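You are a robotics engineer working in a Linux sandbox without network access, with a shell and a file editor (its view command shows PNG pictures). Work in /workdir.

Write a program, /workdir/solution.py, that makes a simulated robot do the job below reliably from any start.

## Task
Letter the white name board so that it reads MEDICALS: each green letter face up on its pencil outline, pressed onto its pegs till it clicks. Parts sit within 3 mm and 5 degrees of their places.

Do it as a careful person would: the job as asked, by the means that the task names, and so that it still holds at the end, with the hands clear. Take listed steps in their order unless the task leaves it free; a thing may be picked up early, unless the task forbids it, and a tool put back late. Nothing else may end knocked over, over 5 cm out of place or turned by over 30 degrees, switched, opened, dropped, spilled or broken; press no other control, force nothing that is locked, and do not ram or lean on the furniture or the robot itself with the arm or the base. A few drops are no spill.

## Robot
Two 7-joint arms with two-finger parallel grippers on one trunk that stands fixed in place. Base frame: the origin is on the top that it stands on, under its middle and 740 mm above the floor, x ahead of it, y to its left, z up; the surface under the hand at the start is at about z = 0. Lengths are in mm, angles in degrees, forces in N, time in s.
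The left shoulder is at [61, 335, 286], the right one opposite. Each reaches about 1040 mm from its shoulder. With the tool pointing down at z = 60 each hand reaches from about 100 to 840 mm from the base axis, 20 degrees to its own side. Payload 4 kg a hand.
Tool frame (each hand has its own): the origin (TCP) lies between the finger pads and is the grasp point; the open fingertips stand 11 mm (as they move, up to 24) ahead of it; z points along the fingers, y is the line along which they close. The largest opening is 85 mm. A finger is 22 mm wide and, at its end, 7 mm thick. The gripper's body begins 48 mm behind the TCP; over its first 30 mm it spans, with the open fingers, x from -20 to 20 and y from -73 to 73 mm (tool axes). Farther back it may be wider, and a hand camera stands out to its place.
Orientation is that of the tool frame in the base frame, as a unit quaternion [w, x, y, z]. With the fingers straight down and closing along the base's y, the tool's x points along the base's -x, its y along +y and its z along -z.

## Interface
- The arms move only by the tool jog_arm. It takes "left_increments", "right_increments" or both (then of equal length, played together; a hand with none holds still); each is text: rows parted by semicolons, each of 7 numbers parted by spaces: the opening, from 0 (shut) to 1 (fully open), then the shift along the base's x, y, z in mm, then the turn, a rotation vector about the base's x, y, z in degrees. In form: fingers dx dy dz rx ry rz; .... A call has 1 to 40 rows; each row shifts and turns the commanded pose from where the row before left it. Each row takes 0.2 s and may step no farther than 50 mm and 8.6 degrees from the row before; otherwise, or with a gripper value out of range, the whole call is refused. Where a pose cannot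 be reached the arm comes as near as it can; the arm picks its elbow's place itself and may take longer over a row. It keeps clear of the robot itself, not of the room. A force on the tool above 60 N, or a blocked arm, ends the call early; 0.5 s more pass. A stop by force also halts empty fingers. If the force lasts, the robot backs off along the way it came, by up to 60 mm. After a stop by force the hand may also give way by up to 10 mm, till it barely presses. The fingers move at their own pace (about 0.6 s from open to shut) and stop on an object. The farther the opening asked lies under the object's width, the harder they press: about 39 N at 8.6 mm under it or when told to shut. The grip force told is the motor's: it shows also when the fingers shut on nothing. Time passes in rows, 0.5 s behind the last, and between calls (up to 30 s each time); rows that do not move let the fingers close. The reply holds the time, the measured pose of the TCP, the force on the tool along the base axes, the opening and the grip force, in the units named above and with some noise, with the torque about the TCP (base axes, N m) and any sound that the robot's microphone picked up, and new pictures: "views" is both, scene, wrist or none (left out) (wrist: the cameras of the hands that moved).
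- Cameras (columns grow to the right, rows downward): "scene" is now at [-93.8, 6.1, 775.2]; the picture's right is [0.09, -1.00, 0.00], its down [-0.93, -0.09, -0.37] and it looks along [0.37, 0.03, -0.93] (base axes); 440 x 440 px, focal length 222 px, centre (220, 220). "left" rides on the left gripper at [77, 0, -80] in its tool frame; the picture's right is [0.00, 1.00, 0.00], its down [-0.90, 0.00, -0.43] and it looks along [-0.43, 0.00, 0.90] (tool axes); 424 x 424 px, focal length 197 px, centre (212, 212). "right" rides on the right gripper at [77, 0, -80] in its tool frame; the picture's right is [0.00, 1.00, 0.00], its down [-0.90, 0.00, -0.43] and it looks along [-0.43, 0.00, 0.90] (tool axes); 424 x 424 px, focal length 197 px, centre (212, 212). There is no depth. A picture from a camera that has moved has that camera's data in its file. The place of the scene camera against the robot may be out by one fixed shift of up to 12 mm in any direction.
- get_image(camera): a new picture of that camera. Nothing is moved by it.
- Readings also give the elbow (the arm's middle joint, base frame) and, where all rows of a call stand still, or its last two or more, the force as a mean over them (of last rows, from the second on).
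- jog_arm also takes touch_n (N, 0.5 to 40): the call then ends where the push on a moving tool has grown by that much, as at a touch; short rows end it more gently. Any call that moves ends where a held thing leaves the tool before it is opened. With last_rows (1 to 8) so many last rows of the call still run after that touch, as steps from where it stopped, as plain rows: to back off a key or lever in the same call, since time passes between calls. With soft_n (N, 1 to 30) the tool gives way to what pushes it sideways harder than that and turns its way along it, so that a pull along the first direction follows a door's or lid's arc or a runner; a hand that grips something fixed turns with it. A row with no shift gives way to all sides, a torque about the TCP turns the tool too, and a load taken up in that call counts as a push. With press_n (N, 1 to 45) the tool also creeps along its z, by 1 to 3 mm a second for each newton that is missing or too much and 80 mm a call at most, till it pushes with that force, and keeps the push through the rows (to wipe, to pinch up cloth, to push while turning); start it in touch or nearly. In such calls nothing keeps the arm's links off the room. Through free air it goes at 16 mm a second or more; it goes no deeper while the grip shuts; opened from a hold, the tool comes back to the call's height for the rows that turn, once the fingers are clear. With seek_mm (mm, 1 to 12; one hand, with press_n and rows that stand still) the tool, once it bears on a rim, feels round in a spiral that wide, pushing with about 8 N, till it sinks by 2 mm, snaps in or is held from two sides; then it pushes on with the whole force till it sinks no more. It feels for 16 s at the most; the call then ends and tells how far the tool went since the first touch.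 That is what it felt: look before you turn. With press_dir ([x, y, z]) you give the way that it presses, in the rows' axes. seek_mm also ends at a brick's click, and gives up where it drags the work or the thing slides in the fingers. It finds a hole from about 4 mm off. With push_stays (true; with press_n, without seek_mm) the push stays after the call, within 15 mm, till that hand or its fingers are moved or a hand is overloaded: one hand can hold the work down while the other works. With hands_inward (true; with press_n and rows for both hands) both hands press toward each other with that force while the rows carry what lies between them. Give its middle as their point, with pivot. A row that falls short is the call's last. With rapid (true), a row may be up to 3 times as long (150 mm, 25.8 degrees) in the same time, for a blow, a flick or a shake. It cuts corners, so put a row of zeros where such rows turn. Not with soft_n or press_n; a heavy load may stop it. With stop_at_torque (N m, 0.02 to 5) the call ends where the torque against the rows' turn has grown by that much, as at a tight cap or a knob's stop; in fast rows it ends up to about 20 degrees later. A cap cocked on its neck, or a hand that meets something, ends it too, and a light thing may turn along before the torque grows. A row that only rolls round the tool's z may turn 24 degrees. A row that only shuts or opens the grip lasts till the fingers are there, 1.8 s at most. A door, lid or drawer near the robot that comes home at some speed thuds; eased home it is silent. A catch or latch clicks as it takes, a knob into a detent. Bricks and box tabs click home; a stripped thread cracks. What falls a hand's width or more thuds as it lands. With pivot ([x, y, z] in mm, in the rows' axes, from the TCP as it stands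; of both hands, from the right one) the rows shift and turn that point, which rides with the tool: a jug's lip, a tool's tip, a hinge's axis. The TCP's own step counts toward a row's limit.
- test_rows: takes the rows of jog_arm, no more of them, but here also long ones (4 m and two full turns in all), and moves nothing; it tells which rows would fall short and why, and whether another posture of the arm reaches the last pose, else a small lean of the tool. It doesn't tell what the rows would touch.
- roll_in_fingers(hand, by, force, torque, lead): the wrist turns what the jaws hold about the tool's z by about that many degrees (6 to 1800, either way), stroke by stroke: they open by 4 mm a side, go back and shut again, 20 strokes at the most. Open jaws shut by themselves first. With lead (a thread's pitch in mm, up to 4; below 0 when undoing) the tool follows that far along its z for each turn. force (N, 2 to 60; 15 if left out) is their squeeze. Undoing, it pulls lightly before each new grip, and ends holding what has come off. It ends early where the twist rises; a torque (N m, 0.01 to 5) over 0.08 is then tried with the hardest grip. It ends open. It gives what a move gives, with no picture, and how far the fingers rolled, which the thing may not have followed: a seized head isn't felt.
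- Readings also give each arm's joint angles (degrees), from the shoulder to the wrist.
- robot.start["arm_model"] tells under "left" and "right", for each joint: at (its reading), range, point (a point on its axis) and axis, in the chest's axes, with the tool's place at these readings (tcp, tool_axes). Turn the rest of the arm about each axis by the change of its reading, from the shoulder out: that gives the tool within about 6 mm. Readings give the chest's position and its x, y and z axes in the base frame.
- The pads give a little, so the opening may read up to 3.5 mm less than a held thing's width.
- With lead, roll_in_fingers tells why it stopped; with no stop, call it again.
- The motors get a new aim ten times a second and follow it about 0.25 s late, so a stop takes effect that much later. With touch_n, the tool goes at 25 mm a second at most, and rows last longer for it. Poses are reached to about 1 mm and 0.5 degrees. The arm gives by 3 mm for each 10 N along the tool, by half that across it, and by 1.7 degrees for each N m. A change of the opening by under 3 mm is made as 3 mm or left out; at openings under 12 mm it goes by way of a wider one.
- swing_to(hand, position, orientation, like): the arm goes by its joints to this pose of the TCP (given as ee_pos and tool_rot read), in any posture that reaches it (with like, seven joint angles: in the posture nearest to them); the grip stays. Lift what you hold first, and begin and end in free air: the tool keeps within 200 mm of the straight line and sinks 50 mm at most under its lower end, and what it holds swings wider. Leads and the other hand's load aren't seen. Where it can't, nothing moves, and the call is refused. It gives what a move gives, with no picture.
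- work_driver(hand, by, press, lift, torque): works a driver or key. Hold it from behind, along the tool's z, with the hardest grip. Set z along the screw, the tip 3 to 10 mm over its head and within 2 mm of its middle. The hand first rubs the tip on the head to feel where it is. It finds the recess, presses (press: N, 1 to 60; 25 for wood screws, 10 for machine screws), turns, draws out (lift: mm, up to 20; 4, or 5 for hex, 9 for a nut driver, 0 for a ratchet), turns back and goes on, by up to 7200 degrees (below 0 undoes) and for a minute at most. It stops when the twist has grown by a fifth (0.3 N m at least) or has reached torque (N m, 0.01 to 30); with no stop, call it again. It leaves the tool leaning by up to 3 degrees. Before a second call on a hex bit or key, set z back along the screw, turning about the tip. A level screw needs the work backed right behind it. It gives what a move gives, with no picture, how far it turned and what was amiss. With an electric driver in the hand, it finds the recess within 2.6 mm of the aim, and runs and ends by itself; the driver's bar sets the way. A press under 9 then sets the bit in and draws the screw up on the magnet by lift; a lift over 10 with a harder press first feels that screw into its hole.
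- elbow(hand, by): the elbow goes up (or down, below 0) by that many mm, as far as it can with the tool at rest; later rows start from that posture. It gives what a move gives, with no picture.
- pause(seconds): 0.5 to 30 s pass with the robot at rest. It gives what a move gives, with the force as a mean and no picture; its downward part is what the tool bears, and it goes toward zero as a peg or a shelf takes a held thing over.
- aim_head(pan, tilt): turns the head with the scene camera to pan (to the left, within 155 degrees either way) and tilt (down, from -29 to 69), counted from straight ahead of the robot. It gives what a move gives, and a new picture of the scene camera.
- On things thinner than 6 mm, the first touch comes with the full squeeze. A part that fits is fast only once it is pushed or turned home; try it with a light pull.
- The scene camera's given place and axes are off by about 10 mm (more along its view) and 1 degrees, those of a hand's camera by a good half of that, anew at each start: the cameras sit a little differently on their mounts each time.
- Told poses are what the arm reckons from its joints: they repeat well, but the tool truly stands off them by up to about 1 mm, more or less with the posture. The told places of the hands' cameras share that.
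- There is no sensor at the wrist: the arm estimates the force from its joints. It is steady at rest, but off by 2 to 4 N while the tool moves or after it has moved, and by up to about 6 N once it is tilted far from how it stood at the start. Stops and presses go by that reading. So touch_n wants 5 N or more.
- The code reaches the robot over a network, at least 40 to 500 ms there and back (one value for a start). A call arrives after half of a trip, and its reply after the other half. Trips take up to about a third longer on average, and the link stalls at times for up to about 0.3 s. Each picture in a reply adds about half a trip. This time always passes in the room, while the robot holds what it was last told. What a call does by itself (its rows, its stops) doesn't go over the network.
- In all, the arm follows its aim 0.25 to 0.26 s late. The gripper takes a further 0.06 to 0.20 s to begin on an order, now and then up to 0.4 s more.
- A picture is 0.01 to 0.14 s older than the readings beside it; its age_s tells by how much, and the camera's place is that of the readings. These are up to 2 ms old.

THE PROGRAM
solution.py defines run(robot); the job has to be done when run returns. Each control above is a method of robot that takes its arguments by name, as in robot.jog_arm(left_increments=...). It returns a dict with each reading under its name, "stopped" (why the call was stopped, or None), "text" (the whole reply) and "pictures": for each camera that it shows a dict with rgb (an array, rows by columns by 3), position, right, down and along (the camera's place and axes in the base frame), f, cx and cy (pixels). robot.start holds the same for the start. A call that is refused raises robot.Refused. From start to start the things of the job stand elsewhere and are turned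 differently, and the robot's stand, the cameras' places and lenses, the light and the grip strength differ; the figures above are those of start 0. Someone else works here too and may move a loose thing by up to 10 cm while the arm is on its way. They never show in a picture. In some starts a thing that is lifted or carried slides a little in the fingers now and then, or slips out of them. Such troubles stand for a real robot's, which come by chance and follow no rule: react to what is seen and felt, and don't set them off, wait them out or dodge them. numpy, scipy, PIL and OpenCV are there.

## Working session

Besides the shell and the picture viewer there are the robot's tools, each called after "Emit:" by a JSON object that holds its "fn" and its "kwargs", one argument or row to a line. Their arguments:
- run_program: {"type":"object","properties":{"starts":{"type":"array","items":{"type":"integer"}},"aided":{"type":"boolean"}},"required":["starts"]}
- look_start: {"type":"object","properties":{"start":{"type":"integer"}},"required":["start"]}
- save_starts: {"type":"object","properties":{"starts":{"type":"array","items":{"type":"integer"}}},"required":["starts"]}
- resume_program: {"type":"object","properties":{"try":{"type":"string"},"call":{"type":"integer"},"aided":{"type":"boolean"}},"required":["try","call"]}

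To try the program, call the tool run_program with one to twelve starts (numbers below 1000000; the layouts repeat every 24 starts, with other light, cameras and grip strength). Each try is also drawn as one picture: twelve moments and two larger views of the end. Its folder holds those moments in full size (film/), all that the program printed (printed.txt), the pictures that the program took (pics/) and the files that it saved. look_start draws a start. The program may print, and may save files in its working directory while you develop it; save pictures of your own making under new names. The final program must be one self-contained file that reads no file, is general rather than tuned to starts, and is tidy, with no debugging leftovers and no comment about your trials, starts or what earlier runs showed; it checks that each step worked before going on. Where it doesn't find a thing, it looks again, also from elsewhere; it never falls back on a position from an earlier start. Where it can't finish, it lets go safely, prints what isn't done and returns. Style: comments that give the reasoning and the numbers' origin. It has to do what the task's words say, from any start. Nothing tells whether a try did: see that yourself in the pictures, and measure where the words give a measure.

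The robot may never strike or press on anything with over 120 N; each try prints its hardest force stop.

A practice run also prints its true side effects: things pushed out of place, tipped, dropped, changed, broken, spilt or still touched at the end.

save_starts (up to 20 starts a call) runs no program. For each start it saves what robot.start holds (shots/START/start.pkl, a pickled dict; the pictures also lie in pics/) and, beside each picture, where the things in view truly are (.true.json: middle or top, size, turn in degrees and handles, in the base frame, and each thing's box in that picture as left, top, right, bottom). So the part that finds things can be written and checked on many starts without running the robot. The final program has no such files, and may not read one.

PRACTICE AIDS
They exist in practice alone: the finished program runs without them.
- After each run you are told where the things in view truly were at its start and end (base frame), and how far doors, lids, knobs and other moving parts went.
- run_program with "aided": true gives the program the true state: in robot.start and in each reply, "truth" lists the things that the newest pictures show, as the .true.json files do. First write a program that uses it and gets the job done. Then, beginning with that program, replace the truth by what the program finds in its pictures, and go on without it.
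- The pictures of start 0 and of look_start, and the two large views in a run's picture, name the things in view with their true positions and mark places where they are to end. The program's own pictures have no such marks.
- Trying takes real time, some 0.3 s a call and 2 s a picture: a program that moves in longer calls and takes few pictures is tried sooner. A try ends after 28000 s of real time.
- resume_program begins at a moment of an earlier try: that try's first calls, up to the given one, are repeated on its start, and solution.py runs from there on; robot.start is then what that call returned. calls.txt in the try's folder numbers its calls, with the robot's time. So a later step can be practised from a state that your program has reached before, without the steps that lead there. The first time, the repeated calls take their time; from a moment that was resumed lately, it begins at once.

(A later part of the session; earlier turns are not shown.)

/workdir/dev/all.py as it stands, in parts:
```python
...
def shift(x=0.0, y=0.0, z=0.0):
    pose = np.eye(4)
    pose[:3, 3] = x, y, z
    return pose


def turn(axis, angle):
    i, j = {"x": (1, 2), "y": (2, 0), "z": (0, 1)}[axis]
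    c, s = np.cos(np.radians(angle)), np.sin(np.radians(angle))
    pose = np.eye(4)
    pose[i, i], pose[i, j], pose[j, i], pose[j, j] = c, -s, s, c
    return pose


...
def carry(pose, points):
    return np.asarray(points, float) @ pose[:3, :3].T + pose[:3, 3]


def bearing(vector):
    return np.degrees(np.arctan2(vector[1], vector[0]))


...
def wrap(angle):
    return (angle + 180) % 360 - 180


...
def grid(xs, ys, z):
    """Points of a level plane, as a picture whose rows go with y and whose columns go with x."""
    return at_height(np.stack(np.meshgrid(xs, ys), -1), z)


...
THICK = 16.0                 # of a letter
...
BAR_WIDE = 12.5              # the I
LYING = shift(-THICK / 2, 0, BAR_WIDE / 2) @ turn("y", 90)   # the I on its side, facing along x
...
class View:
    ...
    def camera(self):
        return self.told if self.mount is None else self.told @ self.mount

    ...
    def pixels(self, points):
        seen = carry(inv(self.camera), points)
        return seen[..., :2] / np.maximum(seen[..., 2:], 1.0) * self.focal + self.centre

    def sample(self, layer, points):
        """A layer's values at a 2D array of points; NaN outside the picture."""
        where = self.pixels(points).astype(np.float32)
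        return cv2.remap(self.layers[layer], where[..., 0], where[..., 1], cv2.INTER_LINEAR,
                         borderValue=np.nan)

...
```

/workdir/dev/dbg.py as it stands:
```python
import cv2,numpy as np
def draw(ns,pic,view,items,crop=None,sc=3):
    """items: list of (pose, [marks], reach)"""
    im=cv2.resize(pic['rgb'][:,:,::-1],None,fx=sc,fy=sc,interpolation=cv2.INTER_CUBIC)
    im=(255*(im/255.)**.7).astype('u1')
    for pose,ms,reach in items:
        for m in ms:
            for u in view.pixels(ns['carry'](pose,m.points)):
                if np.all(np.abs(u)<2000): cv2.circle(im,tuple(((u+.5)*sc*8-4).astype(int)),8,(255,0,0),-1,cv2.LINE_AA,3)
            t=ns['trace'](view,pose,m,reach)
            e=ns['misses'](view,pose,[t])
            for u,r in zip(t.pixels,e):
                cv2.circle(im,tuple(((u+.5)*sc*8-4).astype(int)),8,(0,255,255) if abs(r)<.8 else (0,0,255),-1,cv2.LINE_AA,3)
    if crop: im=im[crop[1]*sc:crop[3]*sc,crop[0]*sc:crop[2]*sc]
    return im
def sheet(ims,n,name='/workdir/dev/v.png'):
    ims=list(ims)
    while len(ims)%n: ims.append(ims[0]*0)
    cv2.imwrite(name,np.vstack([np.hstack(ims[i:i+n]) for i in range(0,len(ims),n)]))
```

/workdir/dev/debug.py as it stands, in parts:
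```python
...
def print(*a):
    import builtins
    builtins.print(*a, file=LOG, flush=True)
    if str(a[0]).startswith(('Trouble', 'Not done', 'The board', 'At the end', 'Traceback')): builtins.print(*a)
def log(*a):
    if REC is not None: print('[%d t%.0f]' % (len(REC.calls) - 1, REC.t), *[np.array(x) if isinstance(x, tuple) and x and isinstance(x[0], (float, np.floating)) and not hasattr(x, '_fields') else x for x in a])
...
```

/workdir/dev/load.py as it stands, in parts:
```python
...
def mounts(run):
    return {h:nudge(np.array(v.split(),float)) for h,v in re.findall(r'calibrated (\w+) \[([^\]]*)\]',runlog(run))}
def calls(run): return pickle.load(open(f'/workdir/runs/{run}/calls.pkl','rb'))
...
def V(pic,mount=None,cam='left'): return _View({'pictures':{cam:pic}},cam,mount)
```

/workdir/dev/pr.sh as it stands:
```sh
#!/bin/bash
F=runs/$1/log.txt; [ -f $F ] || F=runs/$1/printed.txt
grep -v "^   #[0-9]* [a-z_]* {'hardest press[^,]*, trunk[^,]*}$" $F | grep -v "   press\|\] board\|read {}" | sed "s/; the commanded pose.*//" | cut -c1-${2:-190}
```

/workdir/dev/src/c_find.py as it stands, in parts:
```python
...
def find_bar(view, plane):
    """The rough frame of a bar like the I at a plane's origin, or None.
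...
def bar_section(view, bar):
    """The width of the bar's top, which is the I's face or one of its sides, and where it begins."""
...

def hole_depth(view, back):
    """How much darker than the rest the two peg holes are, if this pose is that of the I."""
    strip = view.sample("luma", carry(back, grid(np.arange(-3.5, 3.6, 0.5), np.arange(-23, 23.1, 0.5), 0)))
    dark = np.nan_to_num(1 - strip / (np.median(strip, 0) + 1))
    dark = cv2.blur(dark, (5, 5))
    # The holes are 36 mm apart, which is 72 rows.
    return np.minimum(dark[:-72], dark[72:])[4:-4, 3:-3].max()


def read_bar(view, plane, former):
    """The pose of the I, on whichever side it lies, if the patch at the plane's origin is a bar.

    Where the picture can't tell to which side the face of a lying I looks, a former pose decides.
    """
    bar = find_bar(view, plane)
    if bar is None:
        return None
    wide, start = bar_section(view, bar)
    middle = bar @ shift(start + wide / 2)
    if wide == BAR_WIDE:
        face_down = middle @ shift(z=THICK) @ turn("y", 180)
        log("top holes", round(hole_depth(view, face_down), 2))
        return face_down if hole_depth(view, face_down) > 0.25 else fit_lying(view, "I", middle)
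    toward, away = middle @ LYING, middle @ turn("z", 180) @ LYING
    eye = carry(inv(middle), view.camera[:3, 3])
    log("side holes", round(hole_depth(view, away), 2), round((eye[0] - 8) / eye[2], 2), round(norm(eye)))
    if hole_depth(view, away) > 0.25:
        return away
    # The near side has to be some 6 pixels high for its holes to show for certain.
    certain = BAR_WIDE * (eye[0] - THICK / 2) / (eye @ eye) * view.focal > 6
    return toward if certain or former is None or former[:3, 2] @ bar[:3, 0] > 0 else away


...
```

```bash
cd /workdir && cat dev/pics2.py; python3 - <<'E'
exec(open('dev/load.py').read())
C=calls('018_start57'); M=mounts('018_start57')
ims=[]
for i in (89,112,128):
    cam=C[i][1]['camera']; p=C[i][2]['pictures'][cam]; v=V(p,M[cam])
    c=v.pixels(np.array([527,141,6.]) if i<120 else np.array([524,-76,8.])).astype(int)
    im=cv2.copyMakeBorder(p['rgb'],60,60,60,60,0)[c[1]:c[1]+120,c[0]:c[0]+120]
    ims.append(cv2.resize((255*(im/255.)**.6).astype('u1'),None,fx=5,fy=5,interpolation=cv2.INTER_CUBIC)[...,::-1])
cv2.imwrite('dev/v.png',np.hstack(ims))
E
```

```text
import sys,pickle,cv2,numpy as np
sys.path.insert(0,'/workdir/dev')
from dbg import sheet
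ims=[];cache={}
for a in sys.argv[1:]:
    run,i=a.split(':'); i=int(i)
    if run not in cache: cache[run]=pickle.load(open('runs/'+run+'/calls.pkl','rb'))
    for cam,pic in cache[run][i][2]['pictures'].items():
        im=cv2.resize(pic['rgb'][:,:,::-1],(600,600),interpolation=cv2.INTER_CUBIC)
        cv2.putText(im,f'{a} {cam}',(5,20),0,.6,(0,255,255),2); ims.append(im)
sheet(ims,min(len(ims),3 if len(ims)!=4 else 2))
```

View /workdir/dev/v.png

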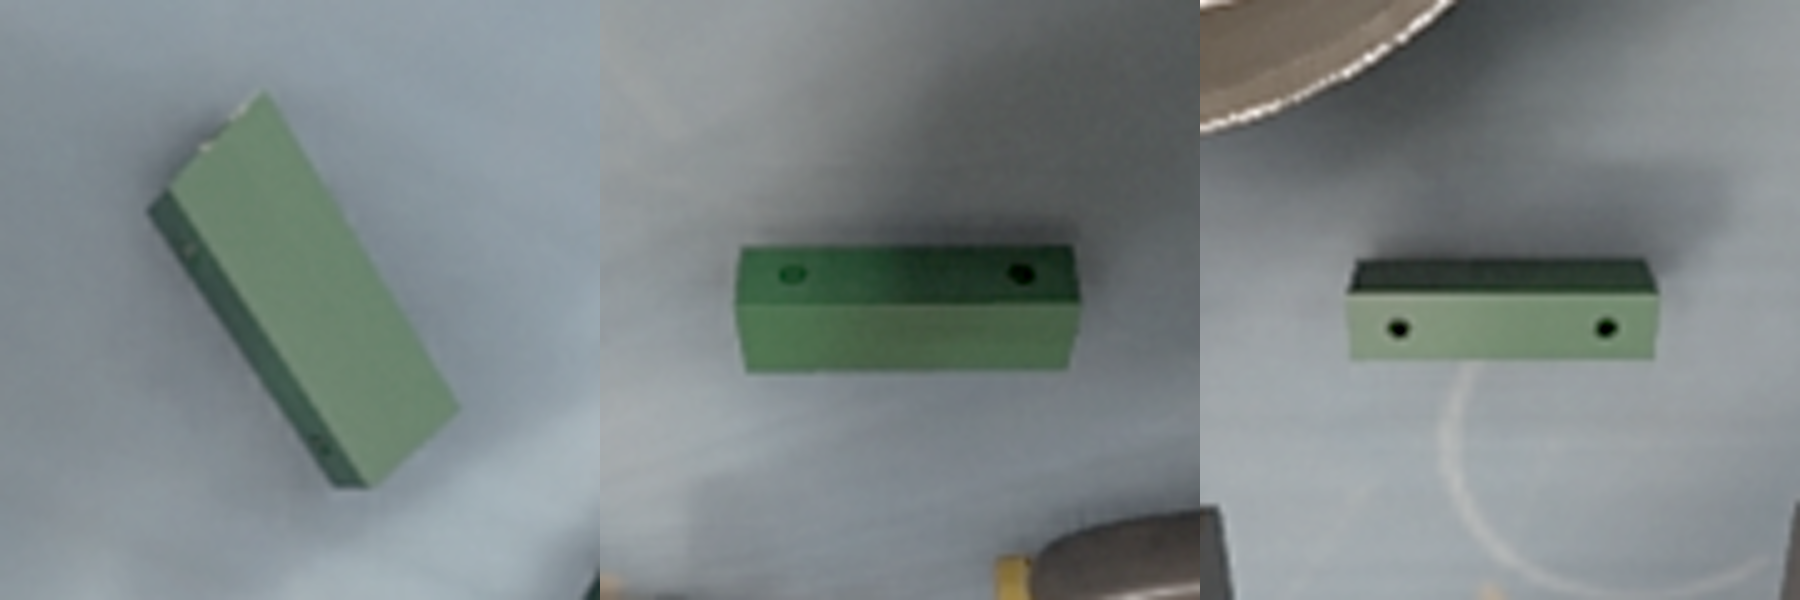

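```bash
cd /workdir && grep -l bars.pkl dev/*.py; for f in $(grep -l bars.pkl dev/*.py); do echo "## $f"; cat $f; done; python3 - <<'E'
exec(open('dev/load.py').read())
C=calls('018_start57')
for i in (112,128):
    print([t for t in C[i][2]['truth'] if t['name']=='letter i'])
E
```

```text
dev/t17.py
dev/t18.py
## dev/t17.py
exec(open('dev/load.py').read())
D=[]
for run in sorted(os.listdir('runs')):
    if not os.path.exists(f'runs/{run}/calls.pkl'): continue
    last=[]
    for i,p,v,T,now in handviews(run):
        t=now.get('letter i')
        if not t or t['centre'][2]>9: continue
        c=np.array(t['centre']); eye=v.camera[:3,3]
        if norm(c-eye)>min(450,2*eye[2]) or not v.clear(c[None]+[[25,25,0],[-25,25,0],[25,-25,0],[-25,-25,0]]).all(): continue
        if any(norm(eye-e)<15 and tt==t['tilt'] for e,tt in last): continue
        last.append((eye,t['tilt'])); D.append((run,i,p,v.mount,t))
pickle.dump(D,open('dev/bars.pkl','wb')); print(len(D))
ims=[]
for run,i,p,m,t in D:
    v=View(p,m); c=np.array(t['centre']); P=shift(*c[:2])@turn('z',t['yaw'])
    e=carry(inv(P),v.camera[:3,3])
    if e[0]<0: P=P@turn('z',180)
    u=v.pixels(carry(P,grid(np.arange(-20,35,.4),np.arange(-38,38,.4),13))).astype('f4')
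    im=cv2.remap(p['rgb'][:,:,::-1],u[...,0],u[...,1],cv2.INTER_CUBIC); im=(255*(im/255.)**.7).astype('u1')
    cv2.putText(im,f"{run[:3]}s{run[9:]} {i}",(2,12),0,.4,(0,255,255),1); cv2.putText(im,f"{t['tilt']} {'F' if e[0]>0 else 'B'} {abs(e[0])/e[2]:.1f} {norm(e):.0f}",(2,185),0,.4,(0,255,255),1)
    ims.append(im)
sheet(ims,11)
## dev/t18.py
exec(open('dev/load.py').read())
L=[]
def log(*a): L.append(a)
for run,i,p,m,t in pickle.load(open('dev/bars.pkl','rb')):
    DBG=not t["tilt"]
    v=View(p,m); c=np.array(t['centre']); L.clear()
    pose=read_bar(v,shift(*c[:2]),None)
    if pose is None: print(run,i,'NONE',L); continue
    print(run,i,t['tilt'],round(lean(pose)),(carry(pose,(0,0,8))-c).round(1),'yaw %.0f'%wrap(bearing(pose[:,2] if t['tilt'] else pose[:,0])-t['yaw']),*[' '.join(map(str,l)) for l in L])
[{'name': 'letter i', 'centre': [527.0, 141.0, 7.0], 'size': [13.0, 54.0, 16.0], 'yaw': -27.0, 'tilt': 90, 'foot_top_z': [0.0, 13.0]}]
[{'name': 'letter i', 'centre': [524.0, -76.0, 8.0], 'size': [13.0, 54.0, 16.0], 'yaw': 180.0, 'tilt': 180, 'foot_top_z': [0.0, 16.0]}]
```

```bash
cd /workdir && sed -i 's/v=View(p,m)/v=V(p,m)/' dev/t17.py dev/t18.py && sed -i 's/sheet(ims,11)/sheet(ims[-110:],11)/' dev/t17.py && time python3 dev/t17.py && cat > dev/t36.py <<'E'
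exec(open('dev/load.py').read())
def strip_of(view,back):
    return view.sample("luma", carry(back, grid(np.arange(-3.5, 3.6, 0.5), np.arange(-26, 26.1, 0.5), 0)))
R=[]
for run,i,p,m,t in pickle.load(open('dev/bars.pkl','rb')):
    v=V(p,m); c=np.array(t['centre'])
    bar=find_bar(v,shift(*c[:2]))
    if bar is None: print(run,i,'nobar',t['tilt'],round(norm(c-v.camera[:3,3]))); continue
    wide,start=bar_section(v,bar); middle=bar@shift(start+wide/2)
    eye=carry(inv(middle),v.camera[:3,3])
    if (wide==BAR_WIDE)!=(t['tilt']!=90): print(run,i,'wrong section',t['tilt'],round(norm(eye)),round((eye[0]-8)/eye[2],2)); continue
    if wide==BAR_WIDE:
        back=middle@shift(z=THICK)@turn('y',180); has=t['tilt']==180; px=12.5*v.focal/norm(eye)
    else:
        back=middle@turn('z',180)@LYING; has=abs(wrap(bearing(back[:,2])-t['yaw']))<90
        px=BAR_WIDE*(eye[0]-THICK/2)/(eye@eye)*v.focal
    R.append((run,i,p,m,back,has,px,wide==BAR_WIDE))
pickle.dump(R,open('dev/holes.pkl','wb')); print(len(R))
E
python3 dev/t36.py
```

```text
186
018_start57 76 nobar 90 209
018_start70 98 nobar 0 178
184
real	0m12.342s
user	0m5.575s
sys	0m1.045s
```

```bash
cd /workdir && cat > dev/t37.py <<'E'
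exec(open('dev/load.py').read())
R=pickle.load(open('dev/holes.pkl','rb'))
def new(view,back,mode):
    strip = view.sample("luma", carry(back, grid(np.arange(-3.5, 3.6, 0.5), np.arange(-26, 26.1, 0.5), 0)))
    strip=cv2.blur(np.nan_to_num(strip),(5,5))
    k=9
    sides=np.minimum(strip[:-2*k],strip[2*k:]); hi=np.maximum(strip[:-2*k],strip[2*k:])
    mid=strip[k:-k]
    dark=(sides-mid)/(sides+10)
    if mode>=2: dark=np.maximum(dark,(mid-hi)/(mid+10))
    a,b=dark[:-71],dark[71:]
    both=np.minimum(a,b) if mode%2==0 else (a+b)/2
    return both[:,3:-3].max()
out=[]
for run,i,p,m,back,has,px,top in R:
    v=V(p,m)
    out.append((has,px,top,hole_depth(v,back),*[new(v,back,k) for k in range(4)],len(out)))
out=np.array(out,float)
P=out[out[:,0]>0]; N=out[out[:,0]==0]
print(len(P),len(N)); print(P[np.argsort(P[:,1])][P[np.argsort(P[:,1])][:,2]==0])
for k in range(3,8): print(k,np.sort(N[:,k])[-6:], np.sort(P[P[:,1]>5,k])[:6])
E
python3 dev/t37.py
```

```text
58 126
[[  1.    -0.28   0.     0.02  -0.     0.07   0.04   0.09  27.  ]
 [  1.    -0.27   0.     0.02  -0.03   0.06   0.02   0.08  16.  ]
 [  1.    -0.03   0.    -0.06   0.1    0.18   0.11   0.18   6.  ]
 [  1.     0.33   0.     0.03  -0.02   0.02  -0.01   0.02  75.  ]
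 [  1.     0.6    0.    -0.04  -0.     0.02   0.01   0.02  91.  ]
 [  1.     0.85   0.    -0.03   0.02   0.03   0.02   0.03  98.  ]
 [  1.     1.23   0.     0.04   0.02   0.03   0.02   0.04 154.  ]
 [  1.     1.4    0.     0.14   0.17   0.17   0.17   0.17 151.  ]
 [  1.     1.41   0.     0.03   0.03   0.04   0.05   0.07  32.  ]
 [  1.     1.44   0.     0.12   0.07   0.1    0.07   0.1   39.  ]
 [  1.     1.64   0.     0.03   0.03   0.04   0.1    0.1   73.  ]
 [  1.     1.72   0.     0.22   0.16   0.18   0.16   0.18 107.  ]
 [  1.     1.96   0.     0.24   0.09   0.15   0.09   0.15  86.  ]
 [  1.     2.07   0.     0.15   0.09   0.12   0.09   0.12 175.  ]
 [  1.     2.11   0.     0.06   0.02   0.09   0.05   0.11  93.  ]
 [  1.     2.52   0.     0.46   0.36   0.37   0.36   0.37  38.  ]
 [  1.     2.56   0.     0.42   0.28   0.29   0.28   0.29  60.  ]
 [  1.     2.7    0.     0.05   0.01   0.04   0.14   0.16  54.  ]
 [  1.     2.82   0.     0.34   0.24   0.28   0.24   0.28  83.  ]
 [  1.     3.1    0.     0.29   0.18   0.19   0.18   0.19 164.  ]
 [  1.     3.37   0.     0.51   0.31   0.35   0.31   0.35 150.  ]
 [  1.     3.41   0.     0.26   0.15   0.18   0.15   0.18  41.  ]
 [  1.     3.48   0.     0.22   0.09   0.15   0.09   0.15 117.  ]
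 [  1.     3.56   0.     0.05   0.03   0.05   0.09   0.12 155.  ]
 [  1.     3.79   0.     0.17   0.02   0.11   0.05   0.11 135.  ]
 [  1.     3.91   0.     0.24   0.17   0.22   0.29   0.31 162.  ]
 [  1.     4.25   0.     0.91   0.68   0.68   0.68   0.68 158.  ]
 [  1.     4.39   0.     0.53   0.32   0.4    0.32   0.4   33.  ]
 [  1.     4.57   0.     0.5    0.31   0.32   0.31   0.32  24.  ]
 [  1.     4.58   0.     0.38   0.26   0.28   0.26   0.28  48.  ]
 [  1.     4.6    0.     0.31   0.28   0.29   0.28   0.29  40.  ]
 [  1.     4.79   0.     0.43   0.24   0.27   0.24   0.27 165.  ]
 [  1.     4.84   0.     0.73   0.43   0.44   0.43   0.44  99.  ]
 [  1.     4.84   0.     0.19   0.17   0.2    0.17   0.2  104.  ]
 [  1.     4.97   0.     0.25   0.18   0.23   0.18   0.23 181.  ]
 [  1.     5.02   0.     0.18   0.06   0.2    0.06   0.2  114.  ]
 [  1.     5.24   0.     0.83   0.59   0.61   0.59   0.61 147.  ]
 [  1.     5.61   0.     0.9    0.56   0.58   0.56   0.58 123.  ]
 [  1.     5.67   0.     0.87   0.59   0.6    0.59   0.6    1.  ]
 [  1.     5.69   0.     0.87   0.58   0.61   0.58   0.61  13.  ]
 [  1.     5.7    0.     0.85   0.58   0.58   0.58   0.58  10.  ]
 [  1.     6.07   0.     0.9    0.59   0.6    0.59   0.6  146.  ]
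 [  1.     8.38   0.     0.92   0.58   0.61   0.58   0.61 156.  ]
 [  1.     8.49   0.     0.43   0.22   0.37   0.22   0.37 118.  ]
 [  1.     8.69   0.    -0.01   0.     0.     0.     0.    22.  ]
 [  1.     8.71   0.     0.76   0.45   0.46   0.45   0.46  94.  ]
 [  1.     8.71   0.     0.66   0.39   0.4    0.39   0.4   35.  ]
 [  1.     8.97   0.     0.72   0.38   0.4    0.38   0.4   78.  ]
 [  1.     9.09   0.     0.51   0.38   0.43   0.38   0.43  17.  ]
 [  1.     9.1    0.     0.9    0.56   0.58   0.56   0.58  26.  ]
 [  1.     9.13   0.     0.9    0.6    0.61   0.6    0.61 108.  ]
 [  1.     9.32   0.     0.68   0.41   0.43   0.41   0.43 101.  ]
 [  1.     9.35   0.     0.56   0.34   0.45   0.34   0.45  56.  ]
 [  1.     9.44   0.     0.91   0.57   0.58   0.57   0.58 163.  ]
 [  1.     9.52   0.    -0.19   0.24   0.36   0.24   0.36 136.  ]]
3 [0.12 0.12 0.13 0.18 0.28 0.86] [-0.19 -0.01  0.18  0.43  0.51  0.56]
4 [0.06 0.06 0.06 0.18 0.23 0.58] [0.   0.06 0.22 0.24 0.34 0.38]
5 [0.07 0.07 0.07 0.18 0.32 0.62] [0.   0.2  0.36 0.37 0.4  0.4 ]
6 [0.06 0.07 0.09 0.18 0.23 0.58] [0.   0.06 0.22 0.24 0.34 0.38]
7 [0.07 0.08 0.1  0.18 0.32 0.62] [0.   0.2  0.36 0.37 0.4  0.4 ]
```

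```bash
cd /workdir && cat >> dev/t37.py <<'E'
ims=[]
for k in [22,114,104,135,155,118]+[int(x) for x in N[np.argsort(-N[:,7])[:6],-1]]:
    run,i,p,m,back,has,px,top=R[k]; v=V(p,m)
    c=v.pixels(back[:3,3]).astype(int)
    im=cv2.copyMakeBorder(p['rgb'],50,50,50,50,0)[c[1]:c[1]+100,c[0]:c[0]+100]
    im=cv2.resize((255*(im/255.)**.6).astype('u1'),None,fx=3,fy=3,interpolation=cv2.INTER_CUBIC)[...,::-1].copy()
    cv2.putText(im,f'{run} {i} {has} {px:.1f} {out[k,7]:.2f}',(2,14),0,.45,(0,255,255),1); ims.append(im)
sheet(ims,6)
E
python3 dev/t37.py >/dev/null
```

```text
(no output)
```

View /workdir/dev/v.png

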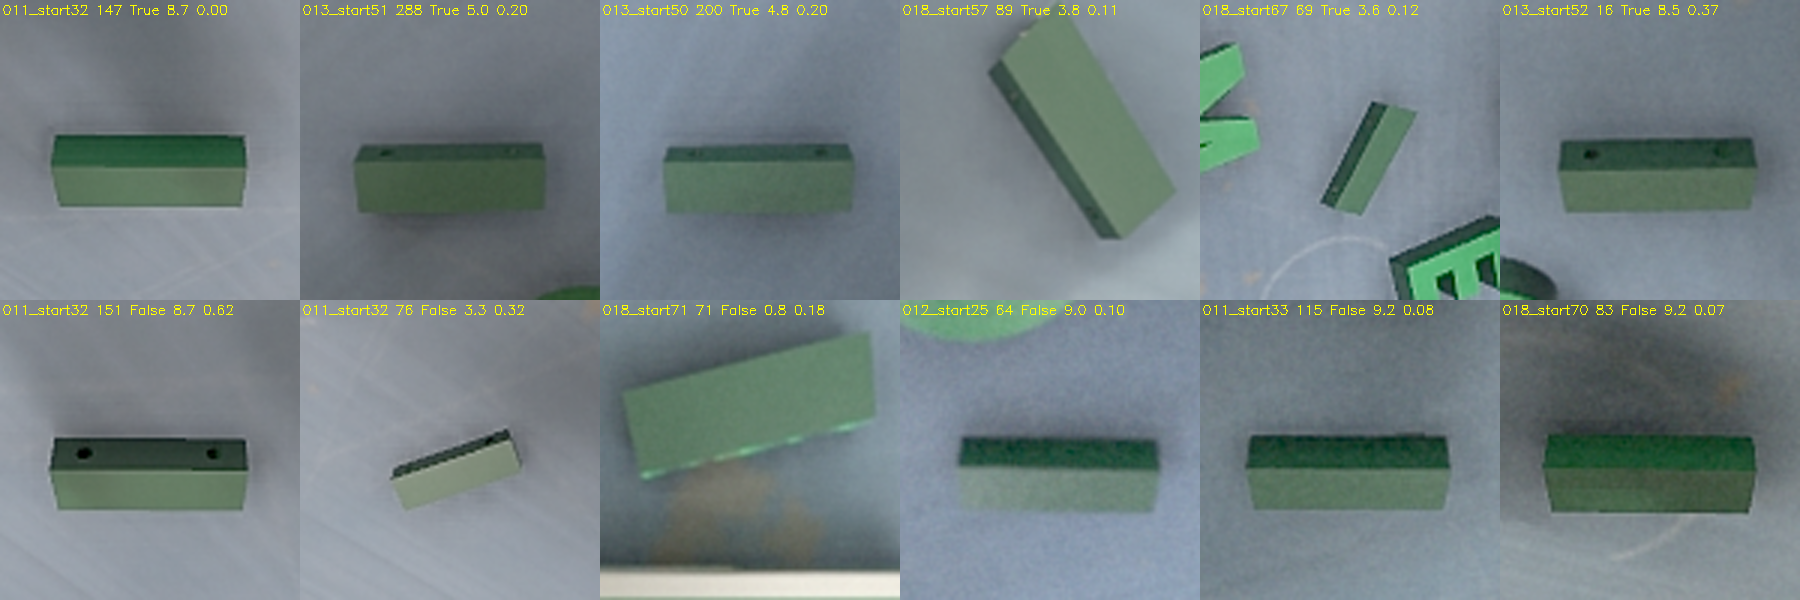

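```bash
cd /workdir && python3 - <<'E'
p='dev/src/c_find.py'; s=open(p).read()
a=s.index('def hole_depth('); b=s.index('def read_bar(')
s=s[:a]+'''def shows_holes(view, back):
    """Whether the two peg holes show, if this pose is that of the I."""
    points = grid(np.arange(-3.5, 3.6, 0.5), np.arange(-26, 26.1, 0.5), 0)
    strip = cv2.blur(np.nan_to_num(view.sample("luma", carry(back, points))), (5, 5))
    # Shade may fall across the bar, so a spot is compared with those 4.5 mm (9 rows) beside it.
    beside = np.minimum(strip[:-18], strip[18:])
    dark = (beside - strip[9:-9]) / (beside + 10)
    # The holes are 71 rows apart and darker by a third at least; grain makes up to 0.07.
    log("holes", round((dark[:-71] + dark[71:])[:, 3:-3].max() / 2, 2))
    return (dark[:-71] + dark[71:])[:, 3:-3].max() / 2 > 0.14


'''+s[b:]
def rep(old,new):
    global s
    assert s.count(old)==1,old
    s=s.replace(old,new)
rep('''        log("top holes", round(hole_depth(view, face_down), 2))
        return face_down if hole_depth(view, face_down) > 0.25 else''','''        return face_down if shows_holes(view, face_down) else''')
rep('''    log("side holes", round(hole_depth(view, away), 2), round((eye[0] - 8) / eye[2], 2), round(norm(eye)))
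    if hole_depth(view, away) > 0.25:''','''    if shows_holes(view, away):''')
open(p,'w').write(s)
E
dev/pr.sh 018_start67 | grep -n -B6 -A8 "Trouble" | cut -c1-170
```

```text
33-[34 t75] PLAN L left 0.78 Grip(x=-9, y=0, heading=0, width=54, pressing=0) True tilt 0
34-[37 t82] read {'E': ([343.7, -145.3, 0.0], 0)}
35-[37 t82] hover L [-0.13  0.18  0.    0.    0.    0.28]
36-[39 t89] grip L 53.9 54
37-[42 t96] hand L 0.71 0.59 0.84 [-0.93  0.77  0.93  0.16  0.59  0.44]
38-[42 t96] EXC 
39:Trouble: the L can't be made out in the fingers
40-[43 t98] spot [325. -25.   0.] -100.0
41-[45 t101] hand L 0.66 0.51 1.00 [-1.62  0.82 -0.13 -0.26  0.61  0.12]
42-[48 t107] down [ 0.14 -0.46  0.35 -0.09 -0.07 -0.14]
43-[50 t111] PLAN L left 0.93 Grip(x=-9, y=0, heading=0, width=54, pressing=0) True tilt 0
44-[53 t114] read {'E': ([325.5, -24.7, 0.0], 0)}
45-[53 t114] hover L [ 0.82  1.32  0.    0.    0.   -0.23]
46-[55 t120] grip L 53.9 54
47-[58 t124] hand L 0.68 0.57 0.83 [ 1.06  0.91  1.23 -0.05  0.91  0.57]
48-[58 t124] EXC 
49:Trouble: the L can't be made out in the fingers
50-[59 t126] spot [450. -50.   0.] -80.00000000000003
51-[61 t129] hand L 0.79 0.69 1.00 [0.32 0.38 0.64 0.25 0.33 0.03]
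52-[64 t136] down [ 0.16 -0.36 -0.05 -0.07 -0.09 -0.1 ]
53-[69 t147] BOARD [ 3.84 -4.11 -7.88 -0.53 -0.22  0.17]
54-[71 t152] BOARD [ 1.25  6.59 -7.87 -0.21 -0.5   0.02]
55-[73 t160] BOARD [-8.22 -7.4  -8.48 -0.16  0.36 -0.03]
56-[73 t160] calibrated right [-3.76  3.68 -8.26  0.49 -0.33  0.3 ] [178.51  25.6   18.    -0.    -0.   -90.03] 0.2838645488137332
57-[73 t160] section -1.64
--
73-[82 t185] grip I 53.9 54
74-[83 t187] spot [ 450. -150.    0.] -19.999999999999986
75-[83 t187] via right 18.41 0.11 0.3 [  0. -12.   0.   0.   0.  12.   0.]
76-   #84 swing_to {'stopped': 'stopped (right hand): the held thing left the tool
77-   POSTURE [30.9 48.1 -3.7 87.8 -0.5 81.7 20.3] [ 47.37  36.61  -0.1  107.73  33.32  75.89  65.17]
78-[84 t192] EXC 
79:Trouble: the right hand lost its letter
80-[88 t198] section -2.02
81-[88 t198] side holes 0.3 0.27 281
82-[88 t198] read {'I': ([304.6, -118.4, 6.2], 90), 'E': ([451.2, -51.9, 0.0], 0), 'M': ([323.5, 78.1, 0.0], 0)}
83-[88 t198] PLAN L right 1.05 Grip(x=-9, y=0, heading=180, width=54, pressing=0) True tilt 0
84-[91 t204] section -2.23
85-[91 t204] side holes -0.01 0.09 271
86-[91 t204] read {'E': ([451.2, -51.9, 0.0], 0)}
87-[91 t204] hover L [ 1.11 -0.82  0.    0.    0.   -0.07]
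88-[93 t211] grip L 53.9 54
89-[96 t216] hand L 0.81 0.78 1.00 [ 0.16 -0.44  0.91  0.09  2.28 -0.4 ]
90-[96 t216] EXC 
91:Trouble: the L can't be made out in the fingers
92-[97 t217] spot [ 450. -175.    0.] -200.0
93-[99 t222] hand L 0.83 0.78 1.00 [ 0.07 -0.47  0.26  0.26  2.51 -0.56]
94-[102 t229] down [ 0.24  0.08  0.25  0.11 -0.02  0.3 ]
95-[104 t232] PLAN M right 1.15 Grip(x=0, y=0, heading=90, width=52, pressing=0) True tilt 0
96-[107 t236] section -2.35
97-[107 t236] side holes -0.0 0.11 292
98-[107 t236] read {'M': ([321.8, 78.4, 0.0], 0), 'S': ([429.6, 163.8, 0.0], 0)}
99-[107 t236] hover M [-1.66  0.27  0.    0.    0.   -0.03]
```

```bash
cd /workdir && dev/pr.sh 018_start70 | grep -n -B6 -A8 "Trouble" | cut -c1-170; echo; dev/pr.sh 018_start68 | grep -n -B6 -A6 "BOARD\|seek" | sed -n 12,80p| cut -c1-170
```

```text
27-[37 t86] hover C [ 1.27  0.07  0.    0.    0.   -0.48]
28-[39 t92] grip C 53.6 54
29-[42 t98] hand C 0.86 0.92 1.00 [ 0.41 -0.25  0.59 -0.06 -0.43 -0.44]
30-[42 t98] miss C [ -0.59  -0.55 -44.54  -0.37  -0.06   0.18]
31-[44 t101] hand C 0.83 0.92 1.00 [ 0.05 -0.33 -0.02 -0.34 -0.21  0.73]
32-[44 t101] EXC 
33:Trouble: the C can't be made out in the fingers
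34-[45 t103] spot [400.   0.   0.] 0.0
35-[48 t110] hand C 0.90 0.92 1.00 [-0.63 -0.32 -0.51  0.54 -0.09  0.4 ]
36-[51 t118] down [-0.43  0.44  0.23  0.02 -0.05 -0.27]
37-[53 t121] PLAN C right 0.7 Grip(x=2.5, y=0, heading=0, width=54, pressing=0) True tilt 0
38-[56 t124] section -1.8
39-[56 t124] side holes 0.11 0.18 200
40-[56 t124] read {'I': ([480.9, -82.1, 6.2], 90), 'C': ([399.4, 0.6, 0.0], 0)}
41-[56 t124] hover C [-0.56  0.63  0.    0.    0.   -0.21]

68-[96 t189] side holes 0.25 0.52 250
69-[96 t189] read {'I': ([197.3, -352.4, 6.2], 90)}
70-[96 t189] PLAN I right 3.62 Grip(x=0, y=0, heading=0, width=54, pressing=inf) False tilt 60
71-[102 t197] section -1.86
72-[102 t197] side holes 0.28 0.37 238
73-[102 t197] read {'I': ([204.0, -366.9, 6.2], 90)}
74:[105 t204] BOARD [-7.49  5.42 -5.32 -0.14  0.28 -0.11]
75:[107 t209] BOARD [-0.29 -8.13 -6.01 -0.57  0.18 -0.03]
76:[109 t216] BOARD [ 8.82 12.21 -5.34  0.32  0.46  0.04]
77-[109 t216] calibrated left [-2.79 -4.96 -7.73  0.02 -0.56 -0.27] [212.17 -52.65  18.     0.     0.    88.07] 0.32573277669830636
78-[109 t216] section -1.76
79-[109 t216] side holes 0.01 0.49 302
80-[109 t216] read {'I': ([205.7, -367.1, 6.2], 90)}
81-[111 t221] read {'L': ([465.1, 63.8, 0.0], 0), 'D': ([360.4, 180.0, 0.0], 0)}
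82-[111 t221] PLAN L left 0.03 Grip(x=-9, y=0, heading=180, width=54, pressing=0) True tilt 0
--
142-[210 t413] hand I 0.93 0.92 0.94 [ 0.04  0.39  0.74 -0.08  0.46 -0.07]
143-[210 t413] miss I [  0.22   0.29 -44.5   -0.41   0.01   0.1 ]
144-[212 t416] hand I 0.97 0.97 0.90 [-0.91  0.48 -0.37  0.18  0.91  0.06]
145-[212 t416] miss I [-0.9  -0.4   1.1  -0.88  0.05  0.02]
146-[214 t419] touch I [ 0.2  -0.5   7.   -0.09 -0.04 -0.02] -0.5
147-   #215 jog_arm {'the left tool went since the first touch': [9.3, 0.0, -0.1]}
148:[215 t428] seek I [ 9.4   0.3   1.    0.31 -0.13 -0.35] 7.3 t: 428.3
149-   #218 jog_arm {'heard': 'snap'}
150:[222 t437] BOARD [ 9.18 -0.15 -0.01  0.07 -0.   -0.09]
151-[222 t437] lies I 1.0 [ 0.03  0.09 -0.02  0.    0.   -0.16]
152-[225 t445] lies M 0.92 [ 0.41 -0.07  0.21  0.    0.01 -0.11]
153-[225 t445] lies E 0.99 [-0.06 -0.12 -0.3   0.02 -0.02 -0.11]
154-[225 t445] lies D 0.99 [ 0.07  0.04 -0.09  0.01  0.    0.06]
155-[225 t445] lies I 1.0 [ 0.03 -0.   -0.04 -0.   -0.01 -0.21]
156-[227 t447] lies C 0.93 [ 0.02  0.02  0.01 -0.02  0.    0.13]
```

```bash
cd /workdir && dev/pr.sh 018_start67 | sed -n 1,33p | grep read | cut -c1-250; python3 dev/pics2.py 018_start67:7 018_start67:9 018_start67:11 018_start67:37 018_start70:42 018_start70:44
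```

```text
[11 t33] read {'A': ([369.3, -50.4, 0.0], 0), 'I': ([414.1, 22.3, 6.2], 90), 'M': ([323.1, 78.5, 0.0], 0)}
[13 t39] read {'L': ([333.5, 278.6, 0.0], 0), 'D': ([259.6, 345.3, 0.0], 0)}
[16 t45] read {'L': ([342.8, -145.5, 0.0], 0), 'A': ([368.9, -51.0, 0.0], 0)}
```

View /workdir/dev/v.png

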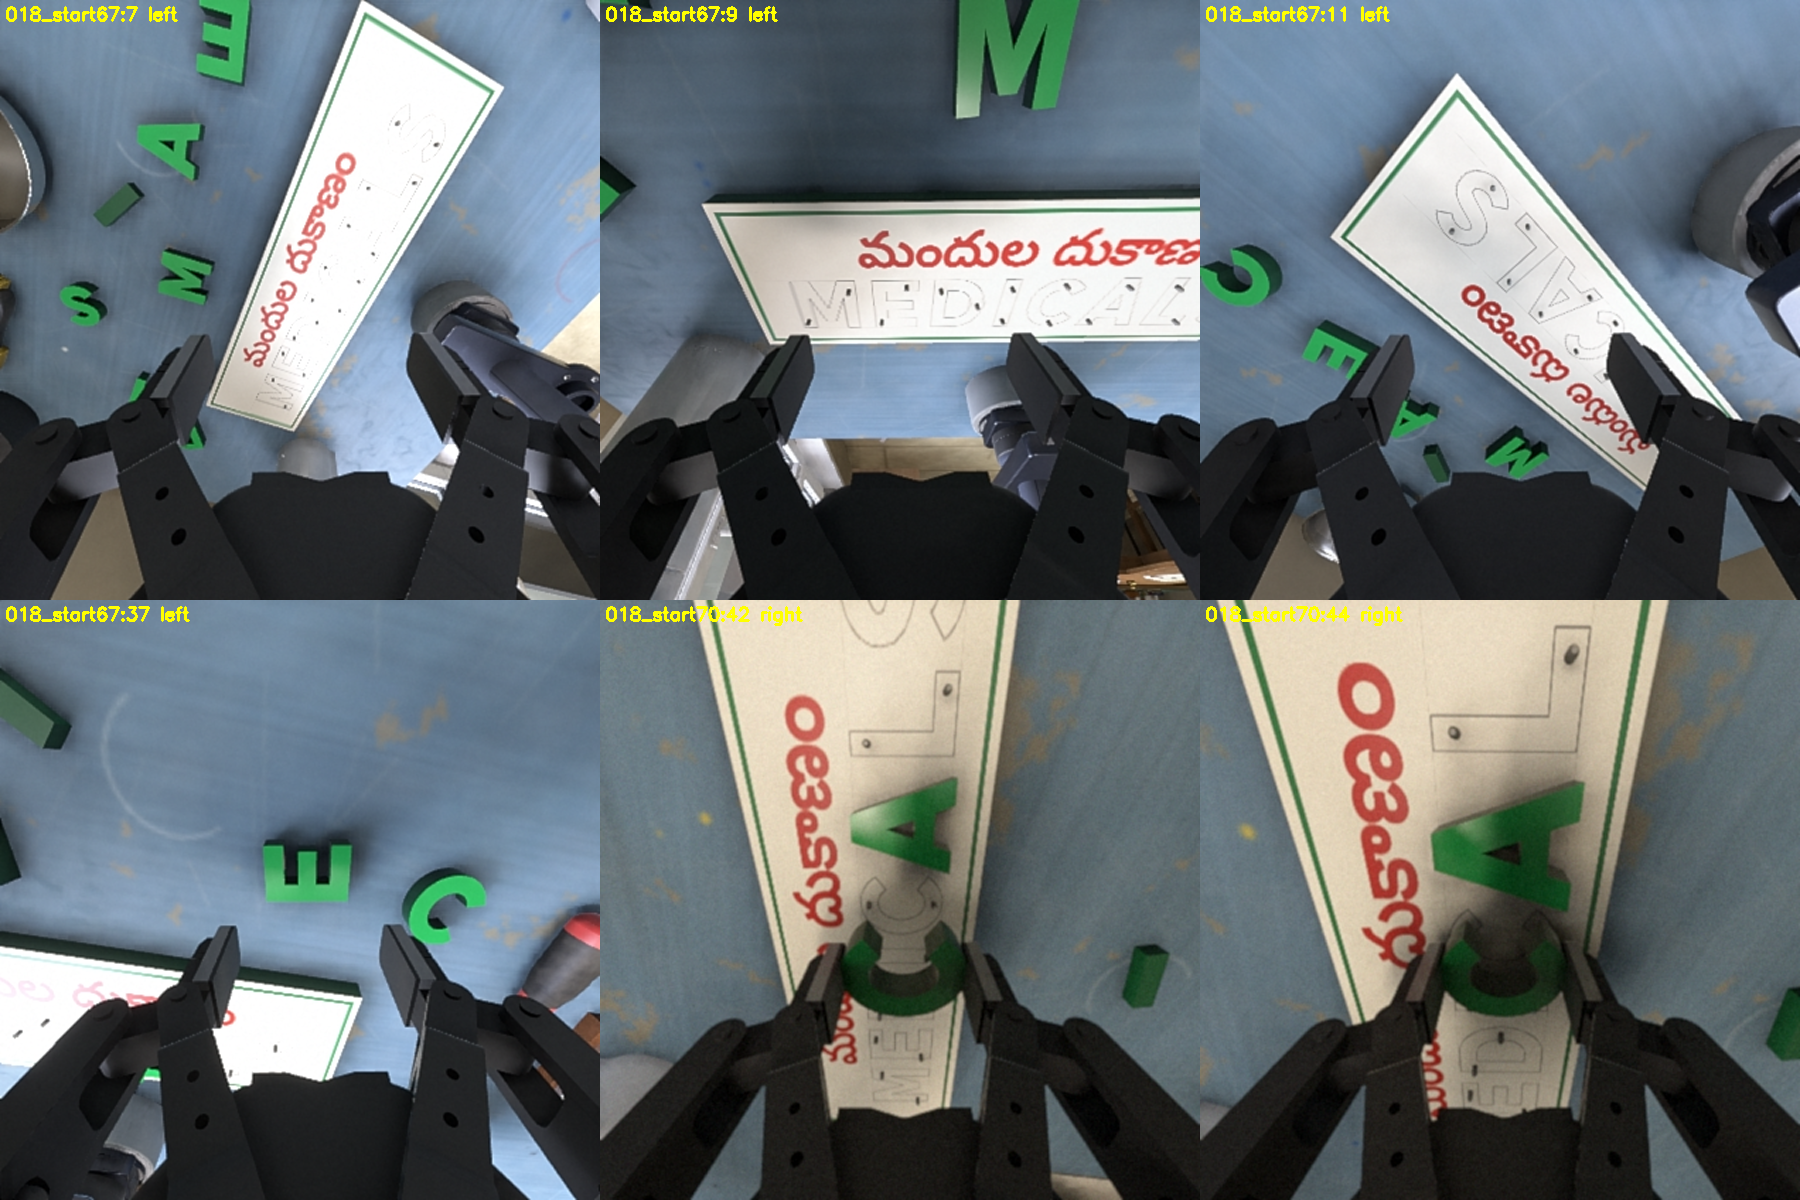

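```bash
cd /workdir && python3 dev/pics2.py 018_start67:16 018_start57:11 018_start57:7
```

```text
(no output)
```

View /workdir/dev/v.png

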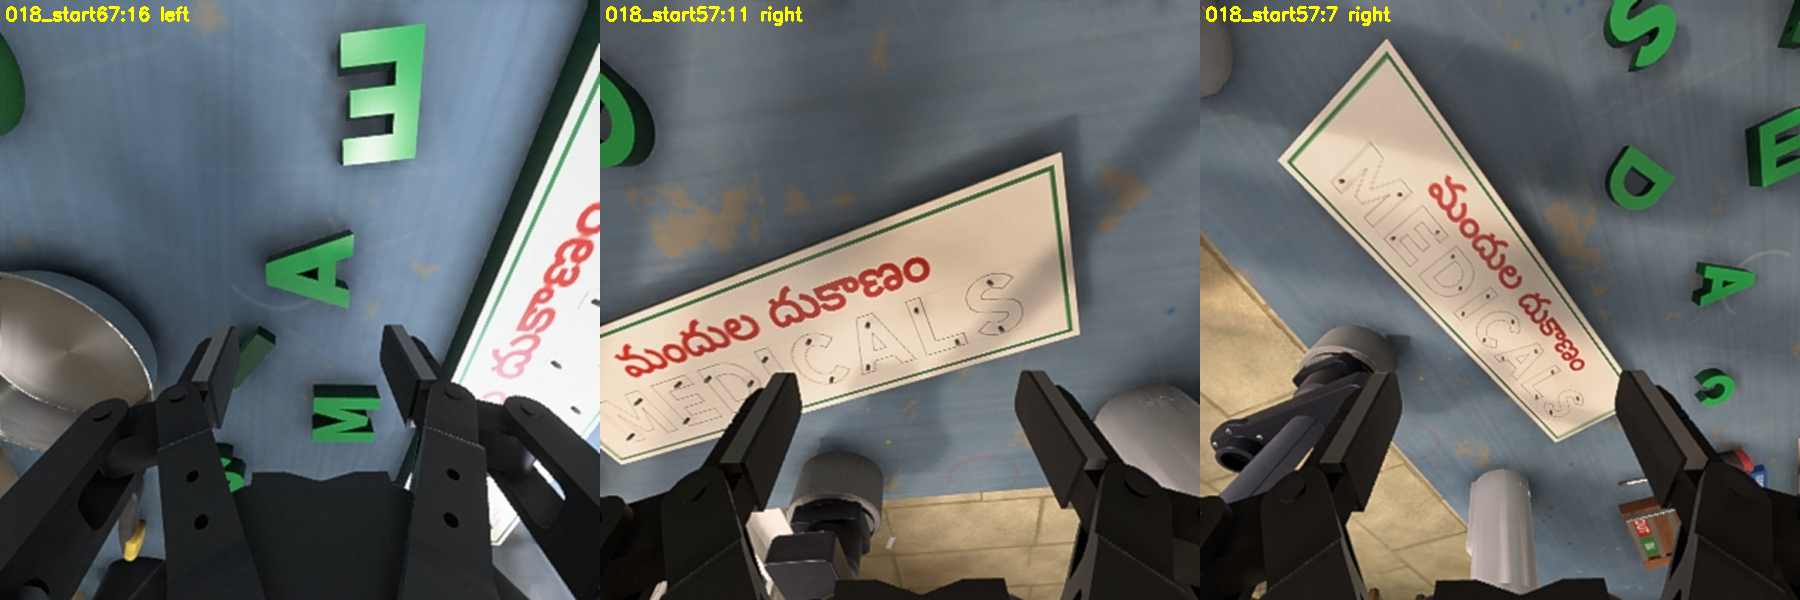

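```bash
cd /workdir && cat > dev/t38.py <<'E'
exec(open('dev/load.py').read())
n=0
for run in sorted(os.listdir('runs')):
    if not os.path.exists(f'runs/{run}/calls.pkl') or run<'011': continue
    C=calls(run); n+=1; T={}
    for i,(name,kw,r) in enumerate(C):
        if not isinstance(r,dict): continue
        if 'left the tool' in str(r.get('stopped')):
            hand='left' if '(left' in r['stopped'] else 'right'
            before=dict(T); after={}
            for _,_,q in C[i:i+8]:
                if isinstance(q,dict):
                    for t in q.get('truth') or []: after.setdefault(t['name'],t)
            ch=[(k[7:],t['centre'],t['tilt']) for k,t in after.items() if k.startswith('letter') and k in before and norm(np.subtract(t['centre'],before[k]['centre']))>8]
            print(run,i,name,r[hand+'_ee_pos'],ch)
        for t in r.get('truth') or []: T[t['name']]=t
print(n)
E
python3 dev/t38.py
```

```text
011_start32 70 jog_arm [584.0, 243.8, 30.1] [('i', [582.0, 242.0, 7.0], 90)]
012_start25 69 swing_to [590.1, -133.1, 84.7] [('i', [531.0, -123.0, 8.0], 0)]
012_start32 43 swing_to [375.7, 464.8, 95.7] [('s', [387.0, 471.0, 30.0], 13)]
012_start32 153 swing_to [688.8, 464.5, 95.6] [('e', [693.0, 446.0, 8.0], 0)]
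012_start32 239 jog_arm [904.1, 700.0, 95.4] []
012_start33 187 swing_to [380.2, -5.0, 96.3] [('i', [369.0, -5.0, 8.0], 0)]
013_start30 200 swing_to [379.7, 18.2, 97.0] [('i', [402.0, 9.0, 8.0], 0)]
013_start34 270 swing_to [675.6, 358.7, 96.6] [('m', [669.0, 354.0, 8.0], 0)]
018_start59 97 swing_to [399.6, 185.3, 95.0] [('m', [404.0, 185.0, 8.0], 0)]
018_start67 84 swing_to [339.3, -130.7, 96.8] [('i', [297.0, -115.0, 7.0], 90)]
33
```

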